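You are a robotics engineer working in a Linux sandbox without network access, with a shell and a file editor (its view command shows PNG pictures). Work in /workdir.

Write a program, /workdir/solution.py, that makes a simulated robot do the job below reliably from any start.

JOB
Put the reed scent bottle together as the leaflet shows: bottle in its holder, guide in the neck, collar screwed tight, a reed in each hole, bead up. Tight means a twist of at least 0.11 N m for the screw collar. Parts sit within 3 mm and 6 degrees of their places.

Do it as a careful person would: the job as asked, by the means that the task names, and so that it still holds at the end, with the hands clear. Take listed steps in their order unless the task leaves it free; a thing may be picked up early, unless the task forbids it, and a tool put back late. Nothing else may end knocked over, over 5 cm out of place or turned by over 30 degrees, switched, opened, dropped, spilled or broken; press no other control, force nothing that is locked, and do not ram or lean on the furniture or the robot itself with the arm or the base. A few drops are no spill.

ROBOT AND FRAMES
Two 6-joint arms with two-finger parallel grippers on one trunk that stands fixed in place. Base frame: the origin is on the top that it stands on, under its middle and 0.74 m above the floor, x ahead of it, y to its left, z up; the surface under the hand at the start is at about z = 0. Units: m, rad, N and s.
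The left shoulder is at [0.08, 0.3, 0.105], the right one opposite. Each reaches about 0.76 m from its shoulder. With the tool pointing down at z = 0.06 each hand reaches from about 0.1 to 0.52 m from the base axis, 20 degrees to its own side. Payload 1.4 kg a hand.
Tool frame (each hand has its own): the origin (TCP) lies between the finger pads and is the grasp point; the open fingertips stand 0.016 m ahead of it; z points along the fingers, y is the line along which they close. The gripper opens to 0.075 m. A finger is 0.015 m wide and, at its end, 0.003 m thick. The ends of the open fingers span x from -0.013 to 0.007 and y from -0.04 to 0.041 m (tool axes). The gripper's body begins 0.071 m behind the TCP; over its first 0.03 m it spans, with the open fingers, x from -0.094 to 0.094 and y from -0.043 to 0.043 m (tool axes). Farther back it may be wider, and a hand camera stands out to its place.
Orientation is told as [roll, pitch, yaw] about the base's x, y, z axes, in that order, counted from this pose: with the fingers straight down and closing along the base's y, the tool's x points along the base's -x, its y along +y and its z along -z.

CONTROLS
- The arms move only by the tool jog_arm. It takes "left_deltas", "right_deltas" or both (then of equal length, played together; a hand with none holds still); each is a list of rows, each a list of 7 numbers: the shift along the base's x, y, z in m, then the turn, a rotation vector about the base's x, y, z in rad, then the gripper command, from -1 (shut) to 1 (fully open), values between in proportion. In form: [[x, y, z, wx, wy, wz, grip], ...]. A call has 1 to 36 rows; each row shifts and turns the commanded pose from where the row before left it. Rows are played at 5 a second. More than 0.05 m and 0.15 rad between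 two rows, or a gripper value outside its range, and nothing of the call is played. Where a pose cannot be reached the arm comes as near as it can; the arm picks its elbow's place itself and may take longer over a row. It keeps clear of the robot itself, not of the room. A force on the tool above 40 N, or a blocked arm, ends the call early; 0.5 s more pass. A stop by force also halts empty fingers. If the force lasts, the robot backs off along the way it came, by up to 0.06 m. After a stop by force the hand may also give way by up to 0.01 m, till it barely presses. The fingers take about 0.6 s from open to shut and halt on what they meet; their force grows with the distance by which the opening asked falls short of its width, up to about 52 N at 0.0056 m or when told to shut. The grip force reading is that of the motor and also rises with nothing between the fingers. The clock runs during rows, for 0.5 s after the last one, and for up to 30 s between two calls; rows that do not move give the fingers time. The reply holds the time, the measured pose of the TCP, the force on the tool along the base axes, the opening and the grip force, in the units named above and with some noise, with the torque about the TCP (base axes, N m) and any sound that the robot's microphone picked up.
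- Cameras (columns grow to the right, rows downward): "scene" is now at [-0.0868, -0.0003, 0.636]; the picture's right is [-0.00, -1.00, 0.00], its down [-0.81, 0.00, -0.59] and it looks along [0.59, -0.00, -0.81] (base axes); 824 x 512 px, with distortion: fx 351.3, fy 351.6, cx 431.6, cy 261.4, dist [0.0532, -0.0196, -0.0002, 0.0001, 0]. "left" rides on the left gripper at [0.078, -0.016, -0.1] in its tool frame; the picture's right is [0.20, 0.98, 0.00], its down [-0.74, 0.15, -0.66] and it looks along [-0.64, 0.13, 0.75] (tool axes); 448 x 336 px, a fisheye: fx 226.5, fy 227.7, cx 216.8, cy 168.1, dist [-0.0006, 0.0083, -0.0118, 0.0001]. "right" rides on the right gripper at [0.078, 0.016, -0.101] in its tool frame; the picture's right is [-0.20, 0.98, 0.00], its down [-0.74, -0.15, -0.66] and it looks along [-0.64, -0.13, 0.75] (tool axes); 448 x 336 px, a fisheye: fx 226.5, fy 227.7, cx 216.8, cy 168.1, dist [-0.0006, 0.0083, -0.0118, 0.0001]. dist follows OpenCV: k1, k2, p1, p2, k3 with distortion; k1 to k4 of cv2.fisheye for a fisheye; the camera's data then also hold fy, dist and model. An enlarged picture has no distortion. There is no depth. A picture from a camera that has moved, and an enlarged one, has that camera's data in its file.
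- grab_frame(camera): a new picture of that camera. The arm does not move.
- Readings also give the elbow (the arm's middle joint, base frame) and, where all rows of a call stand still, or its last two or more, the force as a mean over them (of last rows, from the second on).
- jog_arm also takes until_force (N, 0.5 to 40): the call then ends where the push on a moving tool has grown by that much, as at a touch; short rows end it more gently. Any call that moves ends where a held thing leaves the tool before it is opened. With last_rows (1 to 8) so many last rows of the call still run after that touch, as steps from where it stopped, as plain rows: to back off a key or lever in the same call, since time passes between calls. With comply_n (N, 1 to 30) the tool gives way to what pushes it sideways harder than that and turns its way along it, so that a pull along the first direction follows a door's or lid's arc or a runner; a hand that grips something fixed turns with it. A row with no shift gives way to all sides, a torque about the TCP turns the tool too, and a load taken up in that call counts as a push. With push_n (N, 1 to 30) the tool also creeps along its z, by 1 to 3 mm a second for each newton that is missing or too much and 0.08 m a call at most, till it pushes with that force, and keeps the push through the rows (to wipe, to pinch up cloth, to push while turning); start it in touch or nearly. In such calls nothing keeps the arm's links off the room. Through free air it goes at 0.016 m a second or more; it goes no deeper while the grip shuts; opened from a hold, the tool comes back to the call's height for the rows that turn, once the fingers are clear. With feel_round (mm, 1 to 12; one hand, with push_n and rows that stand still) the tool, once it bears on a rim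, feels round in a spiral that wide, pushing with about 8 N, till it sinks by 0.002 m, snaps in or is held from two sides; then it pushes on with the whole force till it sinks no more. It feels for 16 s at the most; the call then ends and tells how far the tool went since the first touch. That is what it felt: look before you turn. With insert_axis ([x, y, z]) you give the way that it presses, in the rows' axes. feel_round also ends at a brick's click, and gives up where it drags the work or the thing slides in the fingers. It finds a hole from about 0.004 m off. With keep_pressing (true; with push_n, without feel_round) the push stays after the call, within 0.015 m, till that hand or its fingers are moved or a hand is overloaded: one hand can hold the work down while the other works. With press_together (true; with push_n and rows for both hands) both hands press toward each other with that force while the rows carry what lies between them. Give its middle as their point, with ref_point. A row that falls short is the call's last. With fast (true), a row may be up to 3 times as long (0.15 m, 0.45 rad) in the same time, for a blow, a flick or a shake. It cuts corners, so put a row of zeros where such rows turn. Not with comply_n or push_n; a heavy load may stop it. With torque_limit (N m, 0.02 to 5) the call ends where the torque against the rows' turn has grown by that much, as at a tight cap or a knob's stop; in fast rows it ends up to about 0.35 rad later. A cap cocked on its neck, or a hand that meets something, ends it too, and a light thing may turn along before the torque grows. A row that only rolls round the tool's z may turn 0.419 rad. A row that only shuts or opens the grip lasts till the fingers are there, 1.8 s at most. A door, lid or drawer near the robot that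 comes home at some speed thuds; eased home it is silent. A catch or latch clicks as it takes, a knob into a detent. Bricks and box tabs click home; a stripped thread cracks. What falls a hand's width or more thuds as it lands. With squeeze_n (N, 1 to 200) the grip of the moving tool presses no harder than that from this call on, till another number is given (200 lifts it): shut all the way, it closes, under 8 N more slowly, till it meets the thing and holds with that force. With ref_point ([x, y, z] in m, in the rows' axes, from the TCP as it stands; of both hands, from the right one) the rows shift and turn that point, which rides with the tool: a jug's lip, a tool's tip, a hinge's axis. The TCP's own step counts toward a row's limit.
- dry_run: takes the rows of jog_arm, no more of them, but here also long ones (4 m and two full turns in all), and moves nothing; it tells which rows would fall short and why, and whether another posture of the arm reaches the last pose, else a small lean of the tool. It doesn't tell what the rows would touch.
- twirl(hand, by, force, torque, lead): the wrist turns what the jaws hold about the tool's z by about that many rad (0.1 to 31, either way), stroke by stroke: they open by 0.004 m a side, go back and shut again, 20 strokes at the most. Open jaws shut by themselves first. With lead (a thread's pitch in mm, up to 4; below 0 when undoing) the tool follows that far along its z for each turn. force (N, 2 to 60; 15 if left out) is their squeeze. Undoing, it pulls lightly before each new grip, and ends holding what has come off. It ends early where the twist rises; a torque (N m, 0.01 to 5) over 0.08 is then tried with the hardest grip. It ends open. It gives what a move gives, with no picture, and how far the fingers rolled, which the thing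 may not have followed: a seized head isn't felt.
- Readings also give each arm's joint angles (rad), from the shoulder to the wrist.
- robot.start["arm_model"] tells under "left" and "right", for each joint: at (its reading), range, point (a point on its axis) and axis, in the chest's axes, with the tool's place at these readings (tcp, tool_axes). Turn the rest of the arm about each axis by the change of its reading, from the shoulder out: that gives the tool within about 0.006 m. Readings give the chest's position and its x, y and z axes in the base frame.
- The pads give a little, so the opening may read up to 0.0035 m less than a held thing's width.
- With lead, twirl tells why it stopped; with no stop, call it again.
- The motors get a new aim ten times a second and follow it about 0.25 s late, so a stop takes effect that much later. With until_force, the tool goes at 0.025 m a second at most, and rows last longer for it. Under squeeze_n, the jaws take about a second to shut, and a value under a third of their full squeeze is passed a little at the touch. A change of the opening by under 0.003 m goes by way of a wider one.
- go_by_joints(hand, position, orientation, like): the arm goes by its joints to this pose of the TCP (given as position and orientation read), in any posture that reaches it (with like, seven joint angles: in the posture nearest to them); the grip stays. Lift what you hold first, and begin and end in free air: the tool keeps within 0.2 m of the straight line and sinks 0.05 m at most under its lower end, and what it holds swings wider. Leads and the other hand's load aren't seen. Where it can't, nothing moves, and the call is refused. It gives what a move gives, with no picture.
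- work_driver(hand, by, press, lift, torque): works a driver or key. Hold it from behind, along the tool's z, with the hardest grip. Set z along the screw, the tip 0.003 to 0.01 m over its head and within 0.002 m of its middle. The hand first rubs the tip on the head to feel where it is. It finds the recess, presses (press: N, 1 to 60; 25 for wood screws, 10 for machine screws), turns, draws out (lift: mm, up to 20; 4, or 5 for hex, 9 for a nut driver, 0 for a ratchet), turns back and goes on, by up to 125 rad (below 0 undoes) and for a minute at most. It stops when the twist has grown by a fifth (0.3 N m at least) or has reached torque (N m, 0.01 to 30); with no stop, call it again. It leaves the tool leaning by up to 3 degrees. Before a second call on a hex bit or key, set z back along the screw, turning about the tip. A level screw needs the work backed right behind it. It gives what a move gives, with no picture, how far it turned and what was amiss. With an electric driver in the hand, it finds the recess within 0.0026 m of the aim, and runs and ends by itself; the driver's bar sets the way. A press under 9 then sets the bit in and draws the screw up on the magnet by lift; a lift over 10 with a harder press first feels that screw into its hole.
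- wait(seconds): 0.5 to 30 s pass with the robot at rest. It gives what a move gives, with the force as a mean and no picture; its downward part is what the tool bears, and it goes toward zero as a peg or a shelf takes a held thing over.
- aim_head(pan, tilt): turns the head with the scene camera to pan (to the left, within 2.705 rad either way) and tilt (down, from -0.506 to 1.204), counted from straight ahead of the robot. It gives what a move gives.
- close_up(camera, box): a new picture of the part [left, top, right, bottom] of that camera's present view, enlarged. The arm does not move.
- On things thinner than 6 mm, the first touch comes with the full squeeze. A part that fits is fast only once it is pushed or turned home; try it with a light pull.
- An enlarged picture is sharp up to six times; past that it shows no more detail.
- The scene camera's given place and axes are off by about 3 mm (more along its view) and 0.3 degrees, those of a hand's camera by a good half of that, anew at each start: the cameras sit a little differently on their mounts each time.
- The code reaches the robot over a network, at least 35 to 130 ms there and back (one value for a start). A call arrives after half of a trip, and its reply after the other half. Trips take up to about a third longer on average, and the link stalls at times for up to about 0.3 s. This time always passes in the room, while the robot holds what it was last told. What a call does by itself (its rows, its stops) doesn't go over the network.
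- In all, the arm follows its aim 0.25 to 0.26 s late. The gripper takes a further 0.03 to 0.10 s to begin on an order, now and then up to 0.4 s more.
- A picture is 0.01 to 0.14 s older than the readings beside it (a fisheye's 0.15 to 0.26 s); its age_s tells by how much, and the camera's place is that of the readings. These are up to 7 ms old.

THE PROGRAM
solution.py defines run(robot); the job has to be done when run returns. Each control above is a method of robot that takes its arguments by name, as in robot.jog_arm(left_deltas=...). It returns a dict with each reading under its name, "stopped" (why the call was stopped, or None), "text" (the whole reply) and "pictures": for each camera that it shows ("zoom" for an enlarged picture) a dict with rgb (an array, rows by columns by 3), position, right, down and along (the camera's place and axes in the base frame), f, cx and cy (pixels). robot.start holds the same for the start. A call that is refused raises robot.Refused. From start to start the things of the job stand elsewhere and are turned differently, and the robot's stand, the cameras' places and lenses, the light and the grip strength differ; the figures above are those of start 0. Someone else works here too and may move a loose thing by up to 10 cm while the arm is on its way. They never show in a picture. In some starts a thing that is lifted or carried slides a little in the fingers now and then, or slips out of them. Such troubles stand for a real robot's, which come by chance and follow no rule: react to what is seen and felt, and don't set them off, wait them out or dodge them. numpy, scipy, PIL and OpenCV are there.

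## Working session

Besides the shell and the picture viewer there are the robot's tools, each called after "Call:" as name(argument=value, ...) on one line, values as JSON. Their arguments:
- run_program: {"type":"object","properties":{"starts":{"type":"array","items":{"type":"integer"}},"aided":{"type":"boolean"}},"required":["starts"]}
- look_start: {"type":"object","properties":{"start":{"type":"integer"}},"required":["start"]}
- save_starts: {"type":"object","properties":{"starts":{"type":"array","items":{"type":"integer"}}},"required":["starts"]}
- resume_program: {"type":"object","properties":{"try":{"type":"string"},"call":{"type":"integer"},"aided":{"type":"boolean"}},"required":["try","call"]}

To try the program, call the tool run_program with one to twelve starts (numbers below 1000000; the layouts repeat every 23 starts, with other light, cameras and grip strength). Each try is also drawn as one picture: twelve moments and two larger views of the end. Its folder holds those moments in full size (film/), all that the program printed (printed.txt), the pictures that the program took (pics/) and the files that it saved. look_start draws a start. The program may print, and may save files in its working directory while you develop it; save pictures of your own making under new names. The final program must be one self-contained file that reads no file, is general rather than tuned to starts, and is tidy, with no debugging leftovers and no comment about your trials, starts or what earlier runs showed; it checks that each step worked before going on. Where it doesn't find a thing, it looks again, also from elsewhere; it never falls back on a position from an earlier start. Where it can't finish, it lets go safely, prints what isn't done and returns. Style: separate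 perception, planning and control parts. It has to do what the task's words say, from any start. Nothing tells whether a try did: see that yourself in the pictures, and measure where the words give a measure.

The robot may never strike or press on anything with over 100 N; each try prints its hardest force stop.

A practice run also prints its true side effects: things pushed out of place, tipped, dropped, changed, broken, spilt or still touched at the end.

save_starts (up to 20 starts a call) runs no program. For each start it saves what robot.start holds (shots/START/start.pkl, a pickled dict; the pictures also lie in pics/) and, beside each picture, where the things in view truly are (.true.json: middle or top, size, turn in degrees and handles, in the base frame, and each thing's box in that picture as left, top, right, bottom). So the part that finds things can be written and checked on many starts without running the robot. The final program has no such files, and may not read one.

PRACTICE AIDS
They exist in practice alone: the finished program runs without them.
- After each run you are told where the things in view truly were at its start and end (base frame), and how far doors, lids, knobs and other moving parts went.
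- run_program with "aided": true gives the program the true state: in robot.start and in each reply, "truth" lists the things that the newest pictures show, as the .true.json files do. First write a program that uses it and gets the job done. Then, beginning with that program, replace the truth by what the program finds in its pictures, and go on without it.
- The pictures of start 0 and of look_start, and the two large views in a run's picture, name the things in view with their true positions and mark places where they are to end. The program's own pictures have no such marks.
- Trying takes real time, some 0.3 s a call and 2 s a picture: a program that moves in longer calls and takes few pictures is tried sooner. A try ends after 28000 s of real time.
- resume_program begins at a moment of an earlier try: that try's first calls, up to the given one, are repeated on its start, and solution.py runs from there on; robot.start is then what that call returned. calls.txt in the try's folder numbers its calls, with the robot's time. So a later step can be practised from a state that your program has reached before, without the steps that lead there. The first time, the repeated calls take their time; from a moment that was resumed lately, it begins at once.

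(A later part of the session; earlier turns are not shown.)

```bash
cd /workdir; cat src/b_perception.py | head -520
```

```text
# =============================================================================
# Perception
# =============================================================================

class View:
    """A picture with its camera; colours are counted from those of the table."""

    def __init__(self, picture, table=None):
        self.rgb = np.asarray(picture['rgb'])
        self.size = np.array(self.rgb.shape[1::-1])
        left, _, right = np.linalg.svd(np.c_[picture['right'], picture['down'], picture['along']])
        self.pose = pose(picture['position'], left @ right)
        self.focal = np.array([picture['f'], picture.get('fy', picture['f'])])
        self.centre = np.array([picture['cx'], picture['cy']]) - 0.5
        self.dist = np.array(picture.get('dist', np.zeros(5)), float)
        self.fisheye = picture.get('model') == 'fisheye'
        self.hidden = np.zeros(self.rgb.shape[:2], np.uint8)
        self._gradients = {}

        self.smooth = (cv2.GaussianBlur(self.rgb.astype(np.float32), (0, 0), 0.6) + 6) / 255
        red, green, blue = np.log(self.smooth).transpose(2, 0, 1)
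        colours = np.dstack([np.log(255 * self.smooth.mean(2)), red - green, green - blue])
        self.table = self._table_colour(colours) if table is None else table
        colours -= self.table
        colours[..., 1:] = cv2.GaussianBlur(colours[..., 1:], (0, 0), 0.7)
        self.channels = np.dstack([colours, np.clip(colours[..., 1:], 0.0, 0.13).sum(2)])

    @staticmethod
    def _table_colour(colours):
        flat = colours[::3, ::3].reshape(-1, 3)
        flat = flat[flat[:, 0] > np.percentile(flat[:, 0], 20)]
        return np.median(flat[flat[:, 1] < np.percentile(flat[:, 1], 5) + 0.08], axis=0)

    @property
    def eye(self):
        return self.pose[:3, 3]

    def project(self, points):
        local, k = apply(inv(self.pose), points), self.dist
        across = np.linalg.norm(local[..., :2], axis=-1, keepdims=True) + 1e-12
        if self.fisheye:
            r = np.arctan2(across, local[..., 2:])
            r = r * np.polyval([k[3], k[2], k[1], k[0], 1], r * r)
        else:
            r = across / np.maximum(local[..., 2:], 1e-3)
            r = r * np.polyval([k[1], k[0], 1], np.minimum(r * r, 2.5))
        return local[..., :2] / across * r * self.focal + self.centre

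    def rays(self, pixels):
        matrix = np.array([[self.focal[0], 0, self.centre[0]], [0, self.focal[1], self.centre[1]], [0, 0, 1]])
        undistort = cv2.fisheye.undistortPoints if self.fisheye else cv2.undistortPoints
        flat = undistort(np.asarray(pixels, float).reshape(-1, 1, 2), matrix, self.dist).reshape(-1, 2)
        return unit(np.c_[flat, np.ones(len(flat))] @ self.pose[:3, :3].T)

    def at_height(self, pixels, z):
        rays = self.rays(pixels)
        return self.eye + rays * (z - self.eye[2]) / np.minimum(rays[:, 2:], -1e-3)

    def slopes(self, points):
        """Pixels moved per metre along each base axis, as an n x 2 x 3 array."""
        return np.stack([self.project(points + 1e-5 * axis) - self.project(points) for axis in (X, Y, Z)], -1) / 1e-5

    def scale(self, point):
        return np.sqrt(np.prod(np.linalg.svd(self.slopes(point), compute_uv=False)))

    def sample(self, pixels, raw=False):
        grid = np.float32(pixels).reshape(len(pixels), -1, 2)
        values = cv2.remap(self.smooth if raw else self.channels, grid[..., 0], grid[..., 1], cv2.INTER_CUBIC,
                           borderMode=cv2.BORDER_REPLICATE)
        return values.reshape(*pixels.shape[:-1], -1)

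    def gradient(self, contrast, cell):
        """The slopes along columns and rows of a mix of the channels, shrunk to cells of some pixels."""
        if (contrast, cell) not in self._gradients:
            columns, rows = self.size // cell
            mix = self.channels[:rows * cell, :columns * cell] @ np.float32(contrast)
            mix = cv2.GaussianBlur(cv2.resize(mix, (columns, rows), interpolation=cv2.INTER_AREA), (0, 0), 0.8)
            self._gradients[contrast, cell] = np.array(np.gradient(mix)[::-1])
        return self._gradients[contrast, cell]

    def hide(self, parts):
        """Marks where the picture shows the robot, given as convex groups of balls."""
        ways = np.array([[np.cos(angle), np.sin(angle)] for angle in np.arange(10) * np.pi / 5])
        for balls in parts:
            sights = balls[:, :3] - self.eye
            balls = balls[sights @ self.pose[:3, 2] > np.maximum(balls[:, 3], 0.3 * np.linalg.norm(sights, axis=1))]
            if len(balls):
                sights = unit(balls[:, :3] - self.eye)
                right = unit(np.cross(self.pose[:3, 1], sights))
                around = np.einsum('wa,abk->bwk', ways, np.array([right, np.cross(sights, right)]))
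                outline = self.project(balls[:, None, :3] + (balls[:, None, 3:] + 0.0005) * around).reshape(-1, 2)
                cv2.fillConvexPoly(self.hidden, cv2.convexHull(np.int32(outline.clip(-9000, 9000))), 1)
        return self

    def shows(self, points, others=()):
        """Which points lie in the picture, hidden neither by the robot nor by other things."""
        pixels = self.project(points)
        shown = np.all((pixels > 3) & (pixels < self.size - 4), axis=1)
        shown[shown] = self.hidden[tuple(np.int32(pixels[shown].round()).T[::-1])] == 0
        ways = unit(self.eye - points)
        for other in others:
            size = np.hypot(other.shape.reach, other.shape.height / 2)
            along = ((other.middle - points) * ways).sum(1)
            near = shown & (np.linalg.norm(points + along[:, None] * ways - other.middle, axis=1) < size)
            depths = np.maximum(along[near, None] + np.arange(-size, size, 0.002), 0.003)
            shown[near] = other.distance(points[near, None] + depths[..., None] * ways[near, None]).min(1) > 0.0007
        return shown


@dataclass
class Edges:
    """Points on edges, in their thing's frame, with the way along and out of each."""
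    points: np.ndarray
    along: np.ndarray
    outward: np.ndarray
    contrast: np.ndarray

    def __getitem__(self, keep):
        return Edges(self.points[keep], self.along[keep], self.outward[keep], self.contrast[keep])

    @staticmethod
    def of(points, along, outward, contrast):
        return Edges(points, *(np.broadcast_to(part, (len(points), np.shape(part)[-1]))
                               for part in (along, outward, contrast)))

    @staticmethod
    def joined(parts):
        return Edges(*(np.vstack(column) for column in zip(*(vars(part).values() for part in parts))))

    def moved(self, matrix):
        turn = matrix[:3, :3].T
        return Edges(apply(matrix, self.points), self.along @ turn, self.outward @ turn, self.contrast)


def ring_edges(ring, step):
    if ring.half_x == ring.half_y == 0:
        angles = np.linspace(0, 2 * np.pi, max(12, int(2 * np.pi * ring.radius / step)), endpoint=False)
        outward = np.array([heading(angle) for angle in angles])
        points = ring.radius * outward
    else:
        sides = [(normal, normal * (depth + ring.radius) + np.cross(Z, normal) * offset)
                 for normal, depth, half in ((X, ring.half_x, ring.half_y), (-X, ring.half_x, ring.half_y),
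                                             (Y, ring.half_y, ring.half_x), (-Y, ring.half_y, ring.half_x))
                 for offset in np.arange(step / 2 - half, half, step)]
        outward, points = np.array(sides).transpose(1, 0, 2)
    return Edges.of(points + [*ring.centre, ring.z], np.cross(Z, outward), outward, ring.contrast)


def side_edges(prism, contrast, eye, step):
    """The two upright lines along which a prism's side turns away from the eye."""
    lines = []
    for turn in (1, -1):
        corners = np.array([[i * prism.half_x, j * prism.half_y, 0] for i in (1, -1) for j in (1, -1)])
        ways = (eye - corners) * [1, 1, 0]
        offsets = np.arccos(np.clip(prism.radius / np.linalg.norm(ways, axis=1), 0, 1))
        normals = np.array([heading(azimuth(way) + turn * offset) for way, offset in zip(ways, offsets)])
        k = np.argmax((corners * normals).sum(1))
        heights = np.arange(prism.bottom + min(step, 0.002), prism.top - 0.001, step)
        lines.append(Edges.of(corners[k] + prism.radius * normals[k] + heights[:, None] * Z, Z, normals[k], contrast))
    return lines


def shape_edges(shape, eye):
    """The edges of a shape that show from a point given in its frame."""
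    step = np.clip(shape.reach / 12, 0.0016, 0.012)
    depths = np.geomspace(0.0004, 2 * shape.reach + shape.height, 36)

    def is_free(points, both_ways):
        steps = np.r_[-depths, 0, depths] if both_ways else depths
        return shape.distance(points[:, None] + steps[:, None] * unit(eye - points)[:, None]).min(1) > 0

    found = []
    for prism, contrast in zip(shape.prisms, shape.outlines):
        if contrast is None:
            continue
        rims = [ring_edges(Ring(prism.radius, z, contrast, 'all', prism.half_x, prism.half_y), step)
                for z in (prism.bottom, prism.top)]
        edges = Edges.joined(rims + side_edges(prism, contrast, eye, step))
        across = unit(np.cross(edges.along, eye - edges.points))
        ahead, behind = (is_free(edges.points + sign * 0.00025 * across, True) for sign in (1, -1))
        edges.outward = np.where(ahead[:, None], across, -across)
        found.append(edges[ahead != behind])
    for ring in shape.rings:
        edges = ring_edges(ring, step)
        way = unit(eye - edges.points)
        facing = (edges.outward * way).sum(1)
        keep = {'all': facing < 2, 'near': facing > 0.15, 'far': facing < -0.05}[ring.side] & (way[:, 2] > 0.2)
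        keep &= facing < way[:, 2] if ring.sunken else is_free(edges.points + 0.0003 * (edges.outward + Z), False)
        found.append(edges[keep])
    return Edges.joined(found)


def edges_in_view(view, things, others=()):
    """The edges of some things that a view should show, in the base frame."""
    parts = []
    for thing in things:
        edges = shape_edges(thing.shape, apply(inv(thing.pose), view.eye)).moved(thing.pose)
        hiding = [other for other in (*things, *others) if other is not thing]
        parts.append(edges[view.shows(edges.points, hiding)])
    return Edges.joined(parts)


def inward_normals(view, edges):
    slopes = view.slopes(edges.points)
    normals = unit(np.einsum('nij,nj->ni', slopes, edges.along))[:, ::-1] * [1, -1]
    return normals * -np.sign(np.einsum('nij,nj,ni->n', slopes, edges.outward, normals))[:, None]


def best_shift(view, edges, covariance):
    """The shift in the picture, likely under a 2 x 2 covariance, at which the edges match best.

    Gives it with its score and with the size in pixels of the cells that were searched.
    """
    stride = max(1, len(edges.points) // 130)
    edges = edges[::stride]
    pixels, normals = view.project(edges.points), inward_normals(view, edges)
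    cell = int(np.clip(np.ptp(pixels, axis=0).max() / 70, 1, 4))
    span = int(min(3.3 * np.sqrt(np.linalg.eigvalsh(covariance).max()) / cell, 70)) + 2
    slopes = {}
    score = np.zeros((2 * span + 1, 2 * span + 1), np.float32)
    for (u, v), normal, contrast in zip(np.int32((pixels + 0.5) // cell), np.float32(normals), map(tuple, edges.contrast)):
        if contrast not in slopes:
            slopes[contrast] = np.pad(view.gradient(contrast, cell), ((0, 0), (span, span + 1), (span, span + 1)))
        if 0 <= u <= view.size[0] // cell and 0 <= v <= view.size[1] // cell:
            gu, gv = slopes[contrast][:, v:v + 2 * span + 1, u:u + 2 * span + 1]
            across, along = normal[0] * gu + normal[1] * gv, normal[1] * gu - normal[0] * gv
            score += np.clip(across - 0.7 * np.abs(along), 0, 0.06)
    score /= 0.06 * len(pixels)
    shifts = cell * np.dstack(np.meshgrid(*[np.arange(-span, span + 1)] * 2))
    score -= 0.008 * ((shifts @ np.linalg.inv(covariance + cell ** 2 * np.eye(2))) * shifts).sum(2)
    return shifts.reshape(-1, 2)[score.argmax()], score.max(), cell


def nearest_edges(view, edges, width, raw=False):
    """For each edge point: its inward normal, and the offset and strength of the step found along it.

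    A raw step is any change of the pixel values; it tells less about the thing, but places the edge without bias.
    """
    pixels, normals = view.project(edges.points), inward_normals(view, edges)
    offsets = np.arange(-width - 2, width + 2.01, 0.5)
    sideways = np.array([-1.0, 0, 1])[:, None] * (normals[:, ::-1] * [1, -1])[:, None, None]
    profile = view.sample(pixels[:, None, None] + offsets[:, None, None] * normals[:, None, None] + sideways, raw).mean(2)
    steps, offsets = profile[:, 5:] - profile[:, :-5], offsets[:-5] + 1.25
    steps = 1.5 * np.linalg.norm(steps, axis=2) if raw else np.einsum('ntc,nc->nt', steps, edges.contrast)
    inner = steps[:, 1:-1]
    peaks = np.where((inner >= steps[:, :-2]) & (inner >= steps[:, 2:]), np.maximum(inner, 0), 0)
    k = np.argmax(np.sqrt(peaks) * np.exp(-0.5 * (offsets[1:-1] / width) ** 2), axis=1)
    rows = np.arange(len(k))
    before, peak, after = steps[rows, k], steps[rows, k + 1], steps[rows, k + 2]
    fine = np.clip(0.5 * (before - after) / np.minimum(before - 2 * peak + after, -1e-9), -1, 1)
    return normals, offsets[k + 1] + 0.5 * fine, peaks[rows, k]


@dataclass
class Fit:
    """How things have to be moved, as a twist about a centre, to match the pictures."""
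    twist: np.ndarray
    centre: np.ndarray
    covariance: np.ndarray
    found: int          # edge points that matched
    quality: float      # their share of those that should show

    def moved(self, matrix):
        return twisted(matrix, self.twist, self.centre)


FEWEST_EDGES = 12
FAINTEST_EDGE = 0.035
NO_FIT = Fit(np.zeros(6), np.zeros(3), np.eye(6), 0, 0.0)


def twist_slopes(view, points, centre):
    """Pixels moved per unit of a twist about a centre, as an n x 2 x 6 array."""
    slopes = view.slopes(points)
    return np.concatenate([slopes, np.cross((points - centre)[:, None], slopes)], axis=2)


def edge_noise(view, point):
    return np.hypot(0.25, 0.0001 * view.scale(point))


def matches(view, edges):
    """Which edge points have a step of the right kind close by."""
    tolerance = 3.3 * edge_noise(view, edges.points.mean(0))
    _, offsets, strengths = nearest_edges(view, edges, np.ceil(tolerance) + 1)
    return (strengths > FAINTEST_EDGE) & (np.abs(offsets) < tolerance)


def fit_edges(views, edges_of, centre, prior, search=True):
    """Moves a rigid set of edges onto those of the pictures.

    edges_of(view, step) gives the edges that show after a rigid step.
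    """
    twist, cell = np.zeros(6), 1
    step_of = lambda: twisted(np.eye(4), twist, centre)
    if search:
        rows, shifts = [], []
        for view in views:
            edges = edges_of(view, step_of())
            if len(edges.points) < FEWEST_EDGES:
                return NO_FIT
            rows.append(twist_slopes(view, edges.points, centre).mean(0))
            shift, _, cell = best_shift(view, edges, rows[-1] @ prior @ rows[-1].T)
            shifts.append(shift)
        rows, shifts = np.vstack(rows), np.concatenate(shifts)
        twist = prior @ rows.T @ np.linalg.solve(rows @ prior @ rows.T + 0.25 * np.eye(len(rows)), shifts)

    firmness = np.linalg.inv(prior)
    for stage, width in enumerate((2.5 * cell + 1, 2.5 * cell + 1, 1.5 * cell + 1, cell + 1.5, 2.5, 2.0, 2.0)):
        if stage in (0, 2, 4):
            shown = [edges_of(view, step_of()).moved(inv(step_of())) for view in views]
            if min(len(edges.points) for edges in shown) < FEWEST_EDGES:
                return NO_FIT
        rows, offsets, found, noise = [], [], [], []
        for view, edges in zip(views, shown):
            edges = edges.moved(step_of())
            normals, offset, strength = nearest_edges(view, edges, width, raw=stage > 3)
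            rows.append(np.einsum('ni,nij->nj', normals, twist_slopes(view, edges.points, centre + twist[:3])))
            offsets.append(offset)
            found.append(strength > FAINTEST_EDGE)
            noise.append(np.full(len(offset), edge_noise(view, centre)))
        rows, offsets, found, noise = map(np.concatenate, (rows, offsets, found, noise))
        change, tolerance = np.zeros(6), np.maximum(2 * noise, 0.35 * width)
        for _ in range(6):
            misses = offsets - rows @ change
            weights = found / (1 + (misses / tolerance) ** 2) ** 2 / (2.5 * noise) ** 2
            information = rows.T @ (weights[:, None] * rows)
            change = np.linalg.solve(information + firmness, rows.T @ (weights * offsets) - firmness @ twist)
        twist = twist + change
    found = np.concatenate([matches(view, edges.moved(step_of())) for view, edges in zip(views, shown)])
    return Fit(twist, centre, np.linalg.inv(information + firmness), found.sum(), found.mean())


def fit_things(views, things, prior, others=(), search=True):
    """Fits things that are fixed to each other; the twist is about the first one's middle."""
    def edges_of(view, step):
        return edges_in_view(view, [Thing(thing.shape, step @ thing.pose) for thing in things], others)
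    return fit_edges(views, edges_of, things[0].middle, prior, search)


def fit_any_yaw(view, thing, prior, others=()):
    """Fits a thing of unknown yaw. Gives it as found, and the fit."""
    slopes = twist_slopes(view, thing.middle[None], thing.middle)[0]
    tries = []
    for yaw in np.linspace(0, thing.shape.period, max(1, int(thing.shape.period / 0.13)), endpoint=False):
        turned = Thing(thing.shape, thing.pose @ upright(np.zeros(3), yaw))
        edges = edges_in_view(view, [turned], others)
        if len(edges.points) >= FEWEST_EDGES:
            tries.append((best_shift(view, edges, slopes @ prior @ slopes.T)[1], yaw, turned))
    fits = [(turned, fit_things([view], [turned], prior, others)) for _, _, turned in sorted(tries)[-2:]]
    turned, fit = max(fits, key=lambda pair: pair[1].found, default=(thing, NO_FIT))
    return Thing(thing.shape, fit.moved(turned.pose)), fit


def likeness(view, colour):
    """How much each pixel has a colour, from 0 to 1."""
    return np.exp(-0.5 * np.square((view.channels[..., :3] - colour) / [0.35, 0.06, 0.07]).sum(2))


def candidates(view, shape, leaflet, count=4):
    """Places where a blob of a thing's colour and size stands out from the table, the likeliest first."""
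    cell = 0.003
    grid = np.dstack([*np.meshgrid(np.arange(-0.08, 0.66, cell), np.arange(-0.62, 0.62, cell), indexing='ij')])
    grid = np.dstack([grid, np.full(grid.shape[:2], 0.7 * shape.height)])
    pixels = np.float32(view.project(grid))
    blocked = view.hidden.copy()
    if leaflet is not None:
        outline = view.project(apply(leaflet.pose, hull_points(LEAFLET)))
        cv2.fillConvexPoly(blocked, cv2.convexHull(np.int32(outline)), 1)
    like, table = (cv2.remap(np.float32(image), pixels[..., 0], pixels[..., 1], cv2.INTER_LINEAR) for image in (
        likeness(view, shape.colour) * (blocked == 0), np.abs(view.channels[..., 1]) < 0.1))
    size = max(shape.reach, shape.height / 2) / cell
    inner, outer = (cv2.GaussianBlur(like, (0, 0), factor * size) for factor in (0.5, 1.3))
    score = (inner - outer) * (0.15 + cv2.GaussianBlur(table, (0, 0), 1.3 * size))
    places = []
    for _ in range(count):
        i, j = np.unravel_index(score.argmax(), score.shape)
        if score[i, j] < 0.015:
            break
        places.append(grid[i, j] * [1, 1, 0])
        cv2.circle(score, (int(j), int(i)), int(1.5 * size), 0, -1)
    return places


def sightings(view, shape, leaflet, others):
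    """Where a view may show a thing standing on the table, the best match first."""
    found = []
    for place in candidates(view, shape, leaflet):
        thing, fit = fit_any_yaw(view, Thing(shape, upright(place)), spread(0.3 * shape.reach, 0.0005, 0.003, 0.1), others)
        whole = len(shape_edges(shape, apply(inv(thing.pose), view.eye)).points)
        if fit.quality > 0.15 and all(other.distance(thing.middle) > 0.005 for other in others):
            found.append((fit.found / whole, thing))
            if found[-1][0] > 0.6:
                break
    return [thing for share, thing in sorted(found, key=lambda pair: -pair[0]) if share > 0.12]


def finger_edges(opening):
    """Straight stretches of the fingers' outline as their own camera sees it, in the tool's frame."""
    stretches = (((0.0063, 0.0028, 0.0135), (0.0073, 0.0051, -0.004), Y, 9),
                 ((0.0073, 0.0065, -0.012), (0.0083, 0.0127, -0.030), Y, 7),
                 ((-0.0140, 0, 0.004), (-0.0252, 0, -0.012), -Y, 9),
                 ((0.0055, 0.0005, 0.016), (0.0055, 0.0015, 0.016), Z, 2))
    parts = []
    for mirror, (start, end, outward, count) in itertools.product(([1, 1, 1], [1, -1, 1]), stretches):
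        points = (np.linspace(start, end, count) + opening / 2 * Y) * mirror
        parts.append(Edges.of(points, unit(points[-1] - points[0]), outward * mirror, DARKER))
    return Edges.joined(parts)


def find_leaflet(view):
    """The leaning board whose foot and lower sides stand out best from the table, or None."""
    half = LEAFLET.prisms[0].half_y
    foot = np.linspace(-half, half, 24)[:, None] * Y
    sides = [sign * half * Y + np.linspace(0.01, 0.11, 6)[:, None] * Z for sign in (1, -1)]
    inward = np.vstack([np.tile(way, (count, 1)) for way, count in ((Z, 24), (-Y, 6), (Y, 6))])
    outline = np.vstack([foot, *sides])
    places = np.array([[x, y, 0] for x in np.arange(0.25, 0.68, 0.006) for y in np.arange(-0.45, 0.45, 0.012)])
    best = 0.4, None
    for yaw in np.arange(-0.6, 0.61, 0.04):
        turn = rot(yaw * Z) @ rot(LEAFLET_LEAN * Y)
        inside, outside = (view.sample(view.project(places[:, None] + (outline + depth * inward) @ turn.T))
                           for depth in (0.008, -0.014))
        score = np.mean((inside[..., 1] > 0.2) & (inside[..., 0] > 0.1) & (outside[..., 1] < 0.13), axis=1)
        if score.max() > best[0]:
            best = score.max(), Thing(LEAFLET, pose(places[score.argmax()], turn))
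    return best[1]


def reeds_in_rack(view, rack, others=()):
    """The reeds that stand in the rack, each leaning as its bead shows."""
    slots = [Thing(REED, upright(apply(rack.pose, [(k - (REED_COUNT - 1) / 2) * REED_PITCH, 0, RACK_FLOOR])))
             for k in range(REED_COUNT)]
    reeds = []
    for reed in slots:
        def edges_of(view, step):
            return edges_in_view(view, [Thing(REED, step @ reed.pose)], [rack, *others])
        fit = fit_edges([view], edges_of, reed.position + 0.025 * Z, spread(0.0008, 0.001, 0.022, 1e-4))
        if fit.quality > 0.45:
            reeds.append(Thing(REED, fit.moved(reed.pose)))
    return reeds


STEM = REED.prisms[0]
STEM_STEP = 0.00015


def stem_samples(view, points, reeds):
    """The brightness at a grid of points, and where neither the robot nor other reeds spoil it."""
    pixels = view.project(points)
    spoilt = view.hidden.copy()
    for reed in reeds:
        for prism, margin in ((STEM, 0.0012), (REED.prisms[2], 0.003)):
            ends = apply(reed.pose, np.linspace(prism.bottom, prism.top, 6)[:, None] * Z)
            width = 2 * (prism.radius + margin) * view.scale(ends.mean(0))
            cv2.polylines(spoilt, [np.int32(view.project(ends).round())], False, 1, int(width) + 1)
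    spoilt = cv2.remap(spoilt, *np.float32(pixels).transpose(2, 0, 1), cv2.INTER_NEAREST, borderValue=1)
    return view.sample(pixels)[..., 0], spoilt == 0


def stem_line(view, points, across, covariance, reeds):
    """How far the two ends of a row of points lie beside a dark stem, given the covariance of that.

    Also tells for each point whether an edge of the stem could show there, and whether one did.
    """
    span = int((3.5 * np.sqrt(covariance.diagonal().max()) + 0.001) / STEM_STEP)
    inner, outer = int((STEM.radius - 0.0007) / STEM_STEP), int((STEM.radius + 0.0008) / STEM_STEP)
    offsets = STEM_STEP * np.arange(-span - outer, span + outer + 1)
    brightness, usable = stem_samples(view, points[:, None] + offsets[:, None] * across[:, None], reeds)
    brightness = cv2.blur(brightness, (5, 1))
    columns = outer + np.arange(2 * span + 1)
    free = np.array([usable[:, columns + side * outer] for side in (1, -1)])
    steps = np.array([brightness[:, columns + side * outer] - brightness[:, columns + side * inner] for side in (1, -1)])
    response = np.where(free, np.tanh(np.maximum(steps, 0) / 0.6), 0.15).mean(0)

    ends = np.dstack(np.meshgrid(*[np.arange(-span, span + 1, 1 + span // 60)] * 2)).reshape(-1, 2)
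    rows, share = np.arange(len(points)), np.linspace(0, 1, len(points))
    lines = span + np.int32(np.round(ends @ [1 - share, share]))
    odds = (ends @ np.linalg.inv(covariance / STEM_STEP ** 2 + np.eye(2)) * ends).sum(1)
    best = np.argmax(response[rows, lines].mean(1) - 0.006 * odds)
    free, steps = free[:, rows, lines[best]], steps[:, rows, lines[best]]
    return STEM_STEP * ends[best], free.any(0), (free & (steps > 0.2)).any(0) & ~(free & (steps < -0.1)).any(0)


def stem_end(view, reed, reeds):
    """How far along its axis from where it is thought to end a reed's tip shows, or None."""
    axis = reed.pose[:3, 2]
    across = unit(np.cross(axis, view.eye - reed.position))
    heights = np.arange(-0.016, 0.016, 0.0003)
    rim = reed.position + STEM.radius * np.cross(across, axis)
    brightness, usable = stem_samples(
        view, rim + heights[:, None, None] * axis + np.array([0, -0.0035, 0.0035])[:, None] * across, reeds)
    dark = np.tanh(np.maximum(brightness[:, 1:].min(1) - brightness[:, 0], 0) / 0.4)
    k = np.argmax(np.cumsum(0.5 * np.median(dark[-15:]) - dark))
    if 10 < k < len(dark) - 10 and usable[k - 8:k + 9, 0].all() and dark[k + 3:k + 9].mean() > dark[k - 8:k - 2].mean() + 0.4:
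        return heights[k]
    return None


def fit_stem(views, reed, prior, others, tip_shows=False):
    """Fits a reed by its dark stem; the twist is about its bead, and the quality that of the worst view."""
    centre, twist, covariance = apply(reed.pose, BEAD_MIDDLE * Z), np.zeros(6), prior
    reeds = [other for other in others if other.shape is REED]
    solids = [other for other in others if other.shape is not REED]
    counts, shares = [], []

    def take_in(rows, misses, information):
        nonlocal twist, covariance
        covariance = np.linalg.inv(np.linalg.inv(covariance) + rows.T @ information @ rows)
        twist = twist + covariance @ rows.T @ information @ misses

    for view in views:
        points = apply(twisted(reed.pose, twist, centre), np.arange(0.003, STEM.top - 0.005, 0.0015)[:, None] * Z)
        shown = np.flatnonzero(view.shows(points, solids))
        if len(shown) < FEWEST_EDGES:
            return NO_FIT
        points = points[shown[0]:shown[-1] + 1]
        across = unit(np.cross(points[-1] - points[0], view.eye - points))
        rows = np.c_[across, np.cross(points - centre, across)][[0, -1]]
        offsets, free, found = stem_line(view, points, across, rows @ covariance @ rows.T, reeds)
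```

```bash
cd /workdir; sed -n 520,545p src/b_perception.py; cat src/c_planning.py
```

```text
        offsets, free, found = stem_line(view, points, across, rows @ covariance @ rows.T, reeds)
        weights = np.linspace([1, 0], [0, 1], len(points))[found]
        take_in(rows, offsets, weights.T @ weights / 0.0008 ** 2)
        counts.append(found.sum())
        shares.append(found.sum() / max(free.sum(), FEWEST_EDGES))
    for view in views if tip_shows else ():
        seen = Thing(REED, twisted(reed.pose, twist, centre))
        end = stem_end(view, seen, reeds)
        if end is not None:
            way = np.cross(unit(view.eye - seen.position), unit(np.cross(seen.pose[:3, 2], view.eye - seen.position)))
            take_in(np.r_[way, np.cross(seen.position - centre, way)][None], [end * way @ seen.pose[:3, 2]],
                    np.eye(1) / 0.0005 ** 2)
    return Fit(twist, centre, covariance, min(counts), min(shares))


def stands_proud(view, reed):
    """Whether a reed's dark stem shows where its bead should be."""
    stem, bead = (view.sample(view.project(apply(reed.pose, np.linspace(*heights, 12)[:, None] * Z))[None])[0, :, 0]
                  for heights in ((0.11, 0.14), (0.149, 0.158)))
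    return np.mean(bead < np.percentile(stem, 25) + 0.4) > 0.35


# =============================================================================
# Planning
# =============================================================================

# Each joint's place in the link before it, and its axis.
JOINT_PLACES = np.array([[0, 0, 0], [0.02, 0, 0], [0, 0, 0.264], [-0.06, 0, 0.245], [0, 0, 0.074], [0, 0, 0]])
JOINT_AXES = np.array([Z, Y, Y, Y, -X, -Z])
LOW = np.array([-2.58, -1.536, 0.035, -1.536, -1.536, -2.059])
HIGH = np.array([2.58, 2.059, 3.054, 1.536, 1.536, 2.059])
TCP = np.array([0.044, 0, 0.1663])
WIDEST = 0.075


def balls_along(start, end, radius, count):
    return np.c_[np.linspace(start, end, count), np.full(count, radius)]


# The arm as convex groups of balls (x, y, z, radius), each with the link that carries it; 6 is the tool.
ARM_PARTS = (
    (0, balls_along([0, 0, -0.07], [0.015, 0, 0.0], 0.048, 3)),
    (1, balls_along([0, 0, 0.05], [0, 0, 0.22], 0.04, 5)),
    (2, balls_along([0, 0, 0], [-0.06, 0, 0.05], 0.052, 3)),
    (2, balls_along([-0.06, 0, 0.09], [-0.06, 0, 0.245], 0.04, 5)),
    (3, np.array([[0, 0, 0.037, 0.04], [0, 0, 0.074, 0.04], [-0.045, 0, 0.074, 0.04]])),
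    (6, balls_along([-0.044, 0, -0.145], [-0.044, 0, -0.112], 0.035, 2)),
    (6, np.vstack([balls_along([-0.081, y, -0.085], [-0.001, y, -0.085], 0.015, 5) for y in (-0.029, 0, 0.029)])))
# A finger's sections: z, least and greatest x, thickness.
FINGER_SECTIONS = ((0.0135, -0.008, 0.007, 0.003), (0.006, -0.014, 0.008, 0.004), (-0.004, -0.021, 0.008, 0.005),
                   (-0.015, -0.030, 0.009, 0.007), (-0.028, -0.040, 0.010, 0.011), (-0.042, -0.052, 0.011, 0.015),
                   (-0.058, -0.075, 0.012, 0.020))


def finger_parts(opening):
    """The two fingers, each as a tip and a root."""
    parts = []
    for sign in (1, -1):
        rows = []
        for z, least, greatest, thickness in FINGER_SECTIONS:
            radius, y = max(thickness / 2, 0.0025), sign * (opening + thickness) / 2
            count = 3 if z > -0.01 else 4
            rows.append(balls_along([least + radius, y, z], [greatest - radius, y, z], radius, count))
        parts += [np.vstack(rows[:4]), np.vstack(rows[3:])]
    return parts


class ArmModel:
    """Where an arm and its camera truly are at given joint readings.

    The errors are learnt from pictures by a Kalman filter: offsets of the joints, their bending under
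    the arm's weight, their play, and twists of the arm's stand and of the camera on its mount.
    """
    OFFSET, BEND, PLAY, STAND, MOUNT = slice(0, 6), slice(6, 9), slice(9, 15), slice(15, 21), slice(21, 27)
    PLAY_SPREAD = np.array([0.003, 0.002, 0.003, 0.005, 0.005, 0.005])
    UNLOADED = np.array([1, 0, 0, 0, 1, 1])     # joints whose play the arm's weight does not take up

    def __init__(self, sign):
        self.sign = sign
        self.base = np.array([0.06, 0.3 * sign, 0.105])
        self.mount = np.eye(4)
        self.errors = np.zeros(27)
        self.covariance = np.diag(np.square(np.r_[
            np.full(6, 0.025), 0.03, 0.06, 0.06, self.PLAY_SPREAD,
            0.006, 0.006, 0.002, 0.005, 0.005, 0.005, np.full(3, 0.002), np.full(3, 0.003)]))
        self.last_seen = np.zeros(6)

    def frames(self, joints):
        """The poses of the links and the tool as read, for joint angles of shape (..., 6)."""
        joints = np.asarray(joints)
        steps = np.tile(np.eye(4), (*joints.shape, 1, 1))
        steps[..., :3, :3] = Rotation.from_rotvec(
            (joints[..., None] * JOINT_AXES).reshape(-1, 3)).as_matrix().reshape(*joints.shape, 3, 3)
        steps[..., :3, 3] = JOINT_PLACES
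        frames = list(itertools.accumulate(np.moveaxis(steps, -3, 0), np.matmul, initial=pose(self.base)))[1:]
        return np.stack(frames + [frames[-1] @ pose(TCP)], axis=-3)

    def read_tool(self, joints):
        return self.frames(joints)[..., 6, :, :]

    def read_joints(self, tool):
        """The joint angles at which the tool is read to have a pose; not finite where it is out of reach."""
        wrist = apply(tool, -TCP) - self.base
        turn = azimuth(wrist)
        hand = rot(-turn * Z) @ tool[:3, :3] @ DOWN
        pitch = np.arctan2(hand[0, 2], hand[2, 2])
        out = np.hypot(*wrist[:2]) - JOINT_PLACES[1, 0] + JOINT_PLACES[4, 2] * np.sin(pitch)
        up = wrist[2] + JOINT_PLACES[4, 2] * np.cos(pitch)
        upper, fore = np.linalg.norm(JOINT_PLACES[2:4], axis=1)
        cosine = (out ** 2 + up ** 2 - upper ** 2 - fore ** 2) / (2 * upper * fore)
        bend = np.arccos(cosine) if abs(cosine) < 1 else np.nan
        shoulder = np.arctan2(out, up) - np.arctan2(fore * np.sin(bend), upper + fore * np.cos(bend))
        elbow = bend + np.arctan2(-JOINT_PLACES[3, 0], JOINT_PLACES[3, 2])
        return np.array([turn, shoulder, elbow, pitch + np.pi - shoulder - elbow,
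                         -np.arcsin(np.clip(hand[1, 2], -1, 1)), np.arctan2(hand[1, 0], hand[1, 1])])

    def true_frames(self, joints, errors=None):
        errors = self.errors if errors is None else errors
        frames = self.frames(joints)
        outward = np.einsum('...lk,...k->...l', frames[..., :3, 3], frames[..., 0, :3, 0])
        hand = (outward[..., 5:6] + outward[..., 6:]) / 2
        true = joints + errors[self.OFFSET] + errors[self.PLAY]
        true[..., 1:4] += errors[self.BEND] * (hand - outward[..., 1:4] - [0.3, 0.2, 0.0])
        return twisted(np.eye(4), errors[self.STAND], self.base) @ self.frames(true)

    def tool(self, joints):
        return self.true_frames(joints)[..., 6, :, :]

    def camera_in_tool(self, errors=None):
        errors = self.errors if errors is None else errors
        return twisted(self.mount, errors[self.MOUNT], self.mount[:3, 3])

    def camera(self, joints, errors=None):
        return self.true_frames(joints, errors)[6] @ self.camera_in_tool(errors)

    def joints_for(self, tool, rounds=3):
        """The readings at which the tool truly has a pose, or None where the arm cannot take it."""
        joints = self.read_joints(tool)
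        for _ in range(rounds):
            if np.isfinite(joints).all():
                joints = self.read_joints(tool @ inv(self.tool(joints)) @ self.read_tool(joints))
        return joints if leeway(joints) > 0.025 else None

    def raised(self, tool, lift):
        """A pose over a given one, tilted about the line of the fingers as little as the arm's reach allows."""
        for tilt in sorted(np.arange(-0.3, 0.61, 0.1), key=abs):
            above = shifted(tool, lift * Z) @ pose(rotation=rot(-tilt * Y))
            joints = self.joints_for(above, rounds=1)
            if joints is not None and leeway(joints) > 0.06:
                return above
        raise Trouble('the arm cannot reach that high')

    def _slopes(self, joints, centre):
        camera = self.camera(joints)
        return np.array([twist_between(camera, self.camera(joints, self.errors + step), centre)
                         for step in 1e-5 * np.eye(27)]).T / 1e-5

    def doubt(self, joints, centre):
        """The covariance of the camera's pose, as a twist about a centre."""
        kept = np.ones(27)
        moves = np.abs(joints - self.last_seen)
        kept[self.PLAY] = np.exp(-np.linalg.norm(moves) / 0.4 - np.minimum(moves * self.UNLOADED / 0.02, 0.7))
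        self.last_seen = joints
        self.errors = self.errors * kept
        self.covariance = self.covariance * np.outer(kept, kept)
        self.covariance[self.PLAY, self.PLAY] += np.diag(self.PLAY_SPREAD ** 2 * (1 - kept[self.PLAY] ** 2))
        slopes = self._slopes(joints, centre)
        return slopes @ self.covariance @ slopes.T

    def _learn(self, slopes, miss, before, after):
        """Takes in a fit that moved something by miss and shrank its covariance from before to after."""
        gain = self.covariance @ slopes.T @ np.linalg.inv(before)
        self.errors = self.errors + gain @ miss
        self.covariance = self.covariance - gain @ (before - after) @ gain.T

    def learn_camera(self, joints, fit, prior):
        """Takes in a fit of things that were seen from the camera, with the prior that it had."""
        self._learn(self._slopes(joints, fit.centre), -fit.twist, prior, fit.covariance + 0.002 * prior)

    def learn_mount(self, view, opening):
        """Finds the camera's place on the hand from the fingers in a view given in the tool's frame."""
        prior = np.diag(np.square([0.002] * 3 + [1e-5] * 3))
        fit = fit_edges([view], lambda _, step: finger_edges(opening).moved(step), np.zeros(3), prior)
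        if fit.quality > 0.6:
            self._learn(np.eye(27)[self.MOUNT][:3], -fit.twist[:3], prior[:3, :3],
                        fit.covariance[:3, :3] + 0.04 * prior[:3, :3])

    def parts(self, joints, opening, load=None):
        """The arm's groups of balls in the base frame, each of shape (..., n, 4); a held thing comes last."""
        camera = self.mount[:3, 3] + [0.008, 0, -0.008]
        in_tool = [balls_along([0.03, camera[1], -0.10], camera, 0.022, 3), *finger_parts(opening)]
        if load is not None:
            in_tool.append(np.pad(apply(load.pose, hull_points(load.shape)), ((0, 0), (0, 1))))
        frames = self.true_frames(np.asarray(joints))
        parts = []
        for link, balls in (*ARM_PARTS, *((6, balls) for balls in in_tool)):
            frame = frames[..., link, :3, :]
            centres = np.einsum('...ij,nj->...ni', frame[..., :3], balls[:, :3]) + frame[..., None, :, 3]
            parts.append(np.concatenate([centres, np.broadcast_to(balls[:, 3:], (*centres.shape[:-1], 1))], -1))
        return parts


def leeway(joints):
    """How far the joints are from their nearest stop."""
    return np.minimum(joints - LOW, HIGH - joints).min() if np.isfinite(joints).all() else -1.0


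def sight_gap(eye, points, parts):
    """How near the lines from an eye to some points come to groups of balls."""
    balls = np.vstack(parts)
    return (cdist(np.linspace(points, eye, 50)[:-3].reshape(-1, 3), balls[:, :3]) - balls[:, 3]).min()


POLE = Thing(Shape('pole', (Prism(0.065, 0, 0.9),), (None,)), pose((-0.02, 0, 0)))
ROOM_HALF_WIDTH = 0.66


class Space:
    """The room that an arm has to move in, with its fingers at an opening and perhaps with a load."""
    MARGIN = 0.03

    def __init__(self, model, things, other_arm, opening, load=None):
        self.model, self.things, self.opening, self.load = model, [POLE, *things], opening, load
        self.floor = 0.0    # the height that the hand has to stay over
        self.other_arm = np.vstack(other_arm[:7] + [part[::3] for part in other_arm[7:]])

    def gap_to_other_arm(self, joints):
        balls = np.vstack(self.model.parts(joints, self.opening, self.load)[1:])
        return (cdist(balls[:, :3], self.other_arm[:, :3]) - balls[:, 3:] - self.other_arm[:, 3]).min()

    def clearance(self, joints):
        """The least distance to anything, for joint angles of shape (n, 6)."""
        parts = self.model.parts(joints, self.opening, self.load)
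        balls, hand = np.concatenate(parts[1:], axis=1), np.concatenate(parts[5:], axis=1)
        gaps = [balls[..., 2], ROOM_HALF_WIDTH - np.abs(balls[..., 1])]
        gaps += [thing.distance(balls[..., :3]) for thing in self.things]
        gaps.append((cdist(balls[..., :3].reshape(-1, 3), self.other_arm[:, :3]) - self.other_arm[:, 3])
                    .min(1).reshape(balls.shape[:2]))
        own = np.concatenate([parts[0], parts[1][:, :3]], axis=1)[:, None]
        to_own = np.linalg.norm(hand[:, :, None, :3] - own[..., :3], axis=3) - own[..., 3] - hand[:, :, None, 3]
        return np.min([(np.min(gaps, axis=0) - balls[..., 3]).min(1), to_own.min((1, 2)),
                       (hand[..., 2] - hand[..., 3]).min(1) - self.floor], axis=0)

    def cost(self, tools, least):
        """What speaks against taking these tool poses one after the other, and the joints at the first."""
        joints = [self.model.joints_for(tool, rounds=1) for tool in tools]
        if any(angles is None for angles in joints):
            return np.inf, None
        room, clearance = min(map(leeway, joints)), self.clearance(np.array(joints)).min()
        if room < 0.07 or clearance < least:
            return np.inf, None
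        return (4 * max(0.25 - room, 0) + 60 * max(least + 0.02 - clearance, 0)
                + 0.3 * abs(joints[0][4]) + 0.1 * abs(joints[0][5])), joints[0]

    def _waypoints(self, start, goal, scattered):
        """Postures over the direct way, and some more scattered round those."""
        points = []
        tilts = (0.0,) if self.load is not None else (0.0, 0.5, 1.0)
        for joints in np.linspace(start, goal, 5):
            tool, outward = self.model.read_tool(joints), heading(joints[0])
            for lift, pull, tilt in itertools.product((0, 0.025, 0.06, 0.11, 0.18), (0, 0.06, 0.14, -0.07), tilts):
                twist = np.r_[lift * Z - pull * outward, tilt * np.cross(outward, Z)]
                points.append(self.model.read_joints(twisted(tool, twist, tool[:3, 3])))
        random = np.random.default_rng(scattered)
        for share in random.uniform(-0.2, 1.2, scattered).clip(0, 1):
            tool = self.model.read_tool(start + share * (goal - start))
            twist = random.normal([0, 0, 0.05, 0, 0, 0], [0.06, 0.06, 0.04] + [0.3 * (self.load is None)] * 2 + [0.4])
            points.append(self.model.read_joints(twisted(tool, twist, tool[:3, 3])))
        return np.array([start, goal] + [point for point in points if leeway(point) > 0.06])

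    def _search(self, start, goal, margin, scattered):
        ends = self.model.tool(np.array([start, goal]))
        at_ends = self.clearance(np.array([start, goal])) - 0.002
        leans = [lean_of(end @ self.load.pose) for end in ends] if self.load is not None else None

        def is_clear(joints):
            tools = self.model.tool(joints)
            away = np.linalg.norm(tools[:, None, :3, 3] - ends[:, :3, 3], axis=2)
            clear = self.clearance(joints) > np.minimum(margin, (at_ends + 0.1 * away).min(1))
            if leans is not None:
                clear &= (tools @ self.load.pose)[:, 2, 2] > np.cos(max(leans) + 0.2)
            return clear

        def is_open(first, second):
            way = np.linspace(first, second, 3 + int(np.abs(second - first).max() / 0.035))
            return is_clear(way[1::6]).all() and is_clear(way).all()

        if is_open(start, goal):
            return [start, goal]
        points = self._waypoints(start, goal, scattered)
        points = points[np.r_[True, True, is_clear(points[2:])]] if len(points) > 2 else points
        lengths = cdist(*[points * [1, 1, 0.8, 0.5, 0.5, 0.3]] * 2) + 0.15
        queue, came_from, checks = [(0.0, 0.0, 0, 0)], {}, 0
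        while queue and checks < 900:
            _, so_far, node, before = heapq.heappop(queue)
            checks += node not in came_from
            if node in came_from or (node and not is_open(points[before], points[node])):
                continue
            came_from[node] = before
            if node == 1:
                way = [1]
                while way[-1]:
                    way.append(came_from[way[-1]])
                return list(points[way[::-1]])
            for after in set(range(len(points))) - set(came_from):
                length = so_far + lengths[node, after]
                heapq.heappush(queue, (length + 2 * lengths[after, 1] * (after != 1), length, after, node))
        return None

    def path(self, start, goal):
        """A clear way between two postures, as a list of postures; a load stays level."""
        for margin, scattered in ((self.MARGIN, 0), (0.022, 100), (0.014, 200)):
            way = self._search(start, goal, margin, scattered)
            if way is not None:
                return way
        raise Trouble('there is no clear way for the arm')
```

```bash
cd /workdir; cat src/d_control.py
```

```text
# =============================================================================
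# Control
# =============================================================================

class Camera:
    """Takes views with one camera; correction turns its given pose into the true one."""

    def __init__(self, robot, name):
        self.robot, self.name = robot, name
        self.lens = View(robot.start['pictures'][name])
        self.correction = np.eye(4)

    def _view(self, picture, table):
        view = View(picture, table)
        view.pose = self.correction @ view.pose
        return view

    def wide(self):
        self.lens = self._view(self.robot.grab_frame(camera=self.name)['pictures'][self.name], None)
        return self.lens

    def close_up(self, points, margin):
        """An enlarged view of some points and a margin round them."""
        pixels = self.lens.project(points)
        margin = margin * self.lens.scale(points.mean(0))
        low, high = np.maximum(pixels.min(0) - margin, 0), np.minimum(pixels.max(0) + margin, self.lens.size)
        if np.any(high - low < 8):
            raise Trouble(f'the {self.name} camera does not face what it should show')
        reply = self.robot.close_up(camera=self.name, box=[int(value) for value in (*low, *high)])
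        return self._view(reply['pictures']['zoom'], self.lens.table)


class Hand:
    """One arm with its gripper and its camera.

    Friction holds each joint anywhere within a band round its aim. A moving joint is therefore aimed
    past its goal by half that band, and afterwards at the band's middle, where it stays put while
    other joints move. Every move scatters the joints that take part, so fine moves use few of them.
    """
    FRICTION = np.array([0.006, 0.017, 0.016, 0.022, 0.021, 0.012])
    SCATTER = 0.002
    SHOULDER = np.eye(6)[1]
    ROWS = 36

    def __init__(self, robot, side):
        self.robot, self.side = robot, side
        self.model = ArmModel(1 if side == 'left' else -1)
        self.camera = Camera(robot, side)
        self._read(robot.start)
        self.aim, self.aim_is_known = self.joints, False
        self.bias, self.friction = np.zeros(6), self.FRICTION.copy()
        self.stuck = np.zeros(6)    # how many times in a row each joint has not followed
        self.command = 1.0
        self.load = None            # the held thing, in the tool's frame

        self.model.mount = self.camera.lens.pose = inv(self.model.read_tool(self.joints)) @ self.camera.lens.pose
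        self.model.learn_mount(self.camera.lens, self.opening)

    def _read(self, reply):
        turn = Rotation.from_euler('xyz', reply[f'{self.side}_orientation']).as_matrix() @ DOWN
        self.joints = self.model.read_joints(pose(reply[f'{self.side}_position'], turn))
        self.opening, self.torque = reply[f'{self.side}_grip_width'], reply[f'{self.side}_wrist_torque']
        return reply

    @property
    def tool(self):
        return self.model.tool(self.joints)

    @property
    def held(self):
        return self.load.moved(self.tool)

    @property
    def fingertip(self):
        """The lowest point of the fingers, midway between them."""
        balls = np.array(self.parts()[-4::2])
        lowest = balls[:, (balls[..., 2] - balls[..., 3]).mean(0).argmin()].mean(0)
        return lowest[:3] - lowest[3] * Z

    def parts(self):
        return self.model.parts(self.joints, self.opening)

    def close_up(self, points, margin):
        self.camera.lens.pose = self.model.camera(self.joints)
        self.camera.correction = self.camera.lens.pose @ inv(self.model.read_tool(self.joints) @ self.model.mount)
        return self.camera.close_up(points, margin).hide(self.parts()[-4:])

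    def _jog(self, rows, **options):
        for first in range(0, len(rows), self.ROWS):
            chunk = [[*map(float, row), float(self.command)] for row in rows[first:first + self.ROWS]]
            reply = self._read(self.robot.jog_arm(**{f'{self.side}_deltas': chunk}, **options))
            if reply['stopped']:
                self.lose_aim()
                raise Trouble(f'the {self.side} arm stopped: {reply["stopped"]}')

    def lose_aim(self):
        """Notes that the robot has set the arm's aim by itself."""
        self.aim, self.aim_is_known = self.joints + self.bias, False

    def regain_aim(self):
        """In free air, sets the arm's aim to where it stands."""
        if self.aim_is_known:
            return
        tool, sign, aim = self.model.read_tool(self.joints), self.model.sign, self.joints
        like = [-sign * aim[0], aim[1], 0, aim[2], aim[3], sign * aim[4] + np.pi / 2, sign * aim[5]]
        try:
            self._read(self.robot.go_by_joints(
                hand=self.side, position=tool[:3, 3].tolist(), like=[float(angle) for angle in like],
                orientation=Rotation.from_matrix(tool[:3, :3] @ DOWN).as_euler('xyz').tolist()))
        except self.robot.Refused:
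            return
        self.aim, self.aim_is_known = aim, True

    def _aim_at(self, aims):
        aims = np.clip(aims, LOW + 0.003, HIGH - 0.003)
        tools, rows = self.model.read_tool(np.vstack([self.aim, aims])), []
        for start, end in zip(tools, tools[1:]):
            twist = twist_between(start, end, start[:3, 3])
            count = 1 + int(max(np.linalg.norm(twist[:3]) / 0.048, np.linalg.norm(twist[3:]) / 0.145))
            rows += [twist / count] * count
        self.aim = aims[-1]
        self._jog(rows)

    def _drive(self, postures, touching=False, rest=2):
        """Plays one row for each posture. Moves in free air also teach the joints' bias and friction."""
        aims, at, before, bearing = [], self.joints, self.joints, np.zeros(6)
        for posture in postures:
            moves = np.abs(posture - at) > 0.001
            bearing, at = np.where(moves, np.sign(posture - at), bearing), np.where(moves, posture, at)
            aims.append(np.where(bearing, at + self.bias + bearing * (self.friction + 0.002 * self.stuck), self.aim))
        self._aim_at(aims + aims[-1:] * rest + [np.where(bearing, at + self.bias, self.aim)])
        if not touching and self.aim_is_known:
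            stuck = (self.joints - before) * bearing < 0.25 * np.minimum(np.abs(at - before), 0.01)
            miss = np.clip(at - self.joints + 0.002 * bearing * self.stuck, -0.02, 0.02) * np.abs(bearing)
            scatter = np.clip(miss, -0.005, 0.005)
            self.stuck = np.where(bearing, stuck * np.minimum(self.stuck + 1, 2), self.stuck)
            self.bias = np.clip(self.bias + 0.2 * scatter + 0.6 * (miss - scatter), -0.05, 0.05)
            self.friction = np.clip(self.friction + 0.15 * scatter * bearing, 0.4 * self.FRICTION, 1.8 * self.FRICTION)

    def follow(self, way, speed=0.16, touching=False, rest=2):
        """Moves through a list of postures, starting and ending gently."""
        way = np.array([self.joints, *way])
        places = self.model.read_tool(way)[:, :3, 3]
        lengths = np.maximum(np.linalg.norm(np.diff(places, axis=0), axis=1), 0.3 * np.abs(np.diff(way, axis=0)).max(1))
        along = np.r_[0, np.cumsum(lengths + 1e-9)]
        time = np.linspace(0, 1, 3 + int(6 * along[-1] / speed))[1:]
        share = time - 0.7 * np.sin(2 * np.pi * time) / (2 * np.pi) * np.abs(2 * time - 1)
        self._drive(np.array([np.interp(share * along[-1], along, angles) for angles in way.T]).T, touching, rest)

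    def line(self, tool):
        """The postures that take the tool straight to a pose."""
        start = self.tool
        twist = twist_between(start, tool, start[:3, 3])
        count = 1 + int(max(np.linalg.norm(twist[:3]) / 0.012, np.linalg.norm(twist[3:]) / 0.08))
        way = [self.model.joints_for(twisted(start, twist * k / count, start[:3, 3])) for k in range(1, count + 1)]
        if any(posture is None for posture in way):
            raise Trouble(f'the {self.side} arm cannot reach that far')
        return way

    def glide(self, tool, speed=0.06, touching=False):
        self.follow(self.line(tool), speed, touching)

    def swing(self, tool, centre, turn, shift=np.zeros(3), touching=False):
        """Turns the tool from a pose about an upright axis, as a screw turns."""
        count = 1 + int(abs(turn) / 0.1)
        way = [self.model.joints_for(twisted(tool, np.r_[shift, turn * Z] * k / count, centre)) for k in range(1, count + 1)]
        if any(posture is None for posture in way):
            raise Trouble(f'the {self.side} arm cannot turn that far')
        self.follow(way, 0.2 if touching else 0.25, touching)

    def dipped(self, joints, point, height):
        """The posture at which the shoulder alone has brought a point of the tool's frame to a height."""
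        for _ in range(3):
            place = apply(self.model.tool(joints), point)
            lever = (place - self.model.base) @ heading(joints[0]) - JOINT_PLACES[1, 0]
            joints = joints + (place[2] - height) / lever * self.SHOULDER
        return joints

    def dip(self, point, height, speed=0.025):
        """Lowers or lifts a point of the tool's frame to a height by the shoulder alone."""
        self.follow([self.dipped(self.joints, point, height)], speed, touching=True)

    def line_up(self, tool, point, tolerance, hover=0.0, tries=8):
        """Nudges the arm till the tool has a pose, or hovers so that a dip will give it that pose.

        The tolerance is a twist about a point of the tool's frame. Tells whether any nudge was needed.
        """
        height = apply(tool, point)[2]

        def miss_at(joints):
            there = self.model.tool(self.dipped(joints, point, height) if hover else joints)
            miss = twist_between(there, tool, apply(there, point))
            miss[2] = height + hover - apply(self.model.tool(joints), point)[2]
            return miss / tolerance

        def cost(step):
            return np.square(miss - slopes @ step).sum() + np.square(self.SCATTER * slopes[:, step != 0]).sum()

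        for count in range(tries):
            miss = miss_at(self.joints)
            if np.abs(miss).max() < (1 + 0.1 * (count - 1) if count else 1.3):
                return count > 0
            slopes = np.array([miss - miss_at(self.joints + step) for step in 1e-4 * np.eye(6)]).T / 1e-4
            steps = [chosen * np.linalg.lstsq(slopes * chosen, miss, rcond=None)[0]
                     for chosen in map(np.array, itertools.product((1, 0), repeat=6)) if chosen.any()]
            self._drive(np.linspace(self.joints, self.joints + min(steps, key=cost), 3)[1:], rest=1)
        return True

    def open_to(self, opening):
        self.command = np.clip(2 * opening / WIDEST - 1, -1, 1)
        self._jog([np.zeros(6)])

    def grip(self, force):
        self.command = -1.0
        self._jog([np.zeros(6)] * 2, squeeze_n=force)
```

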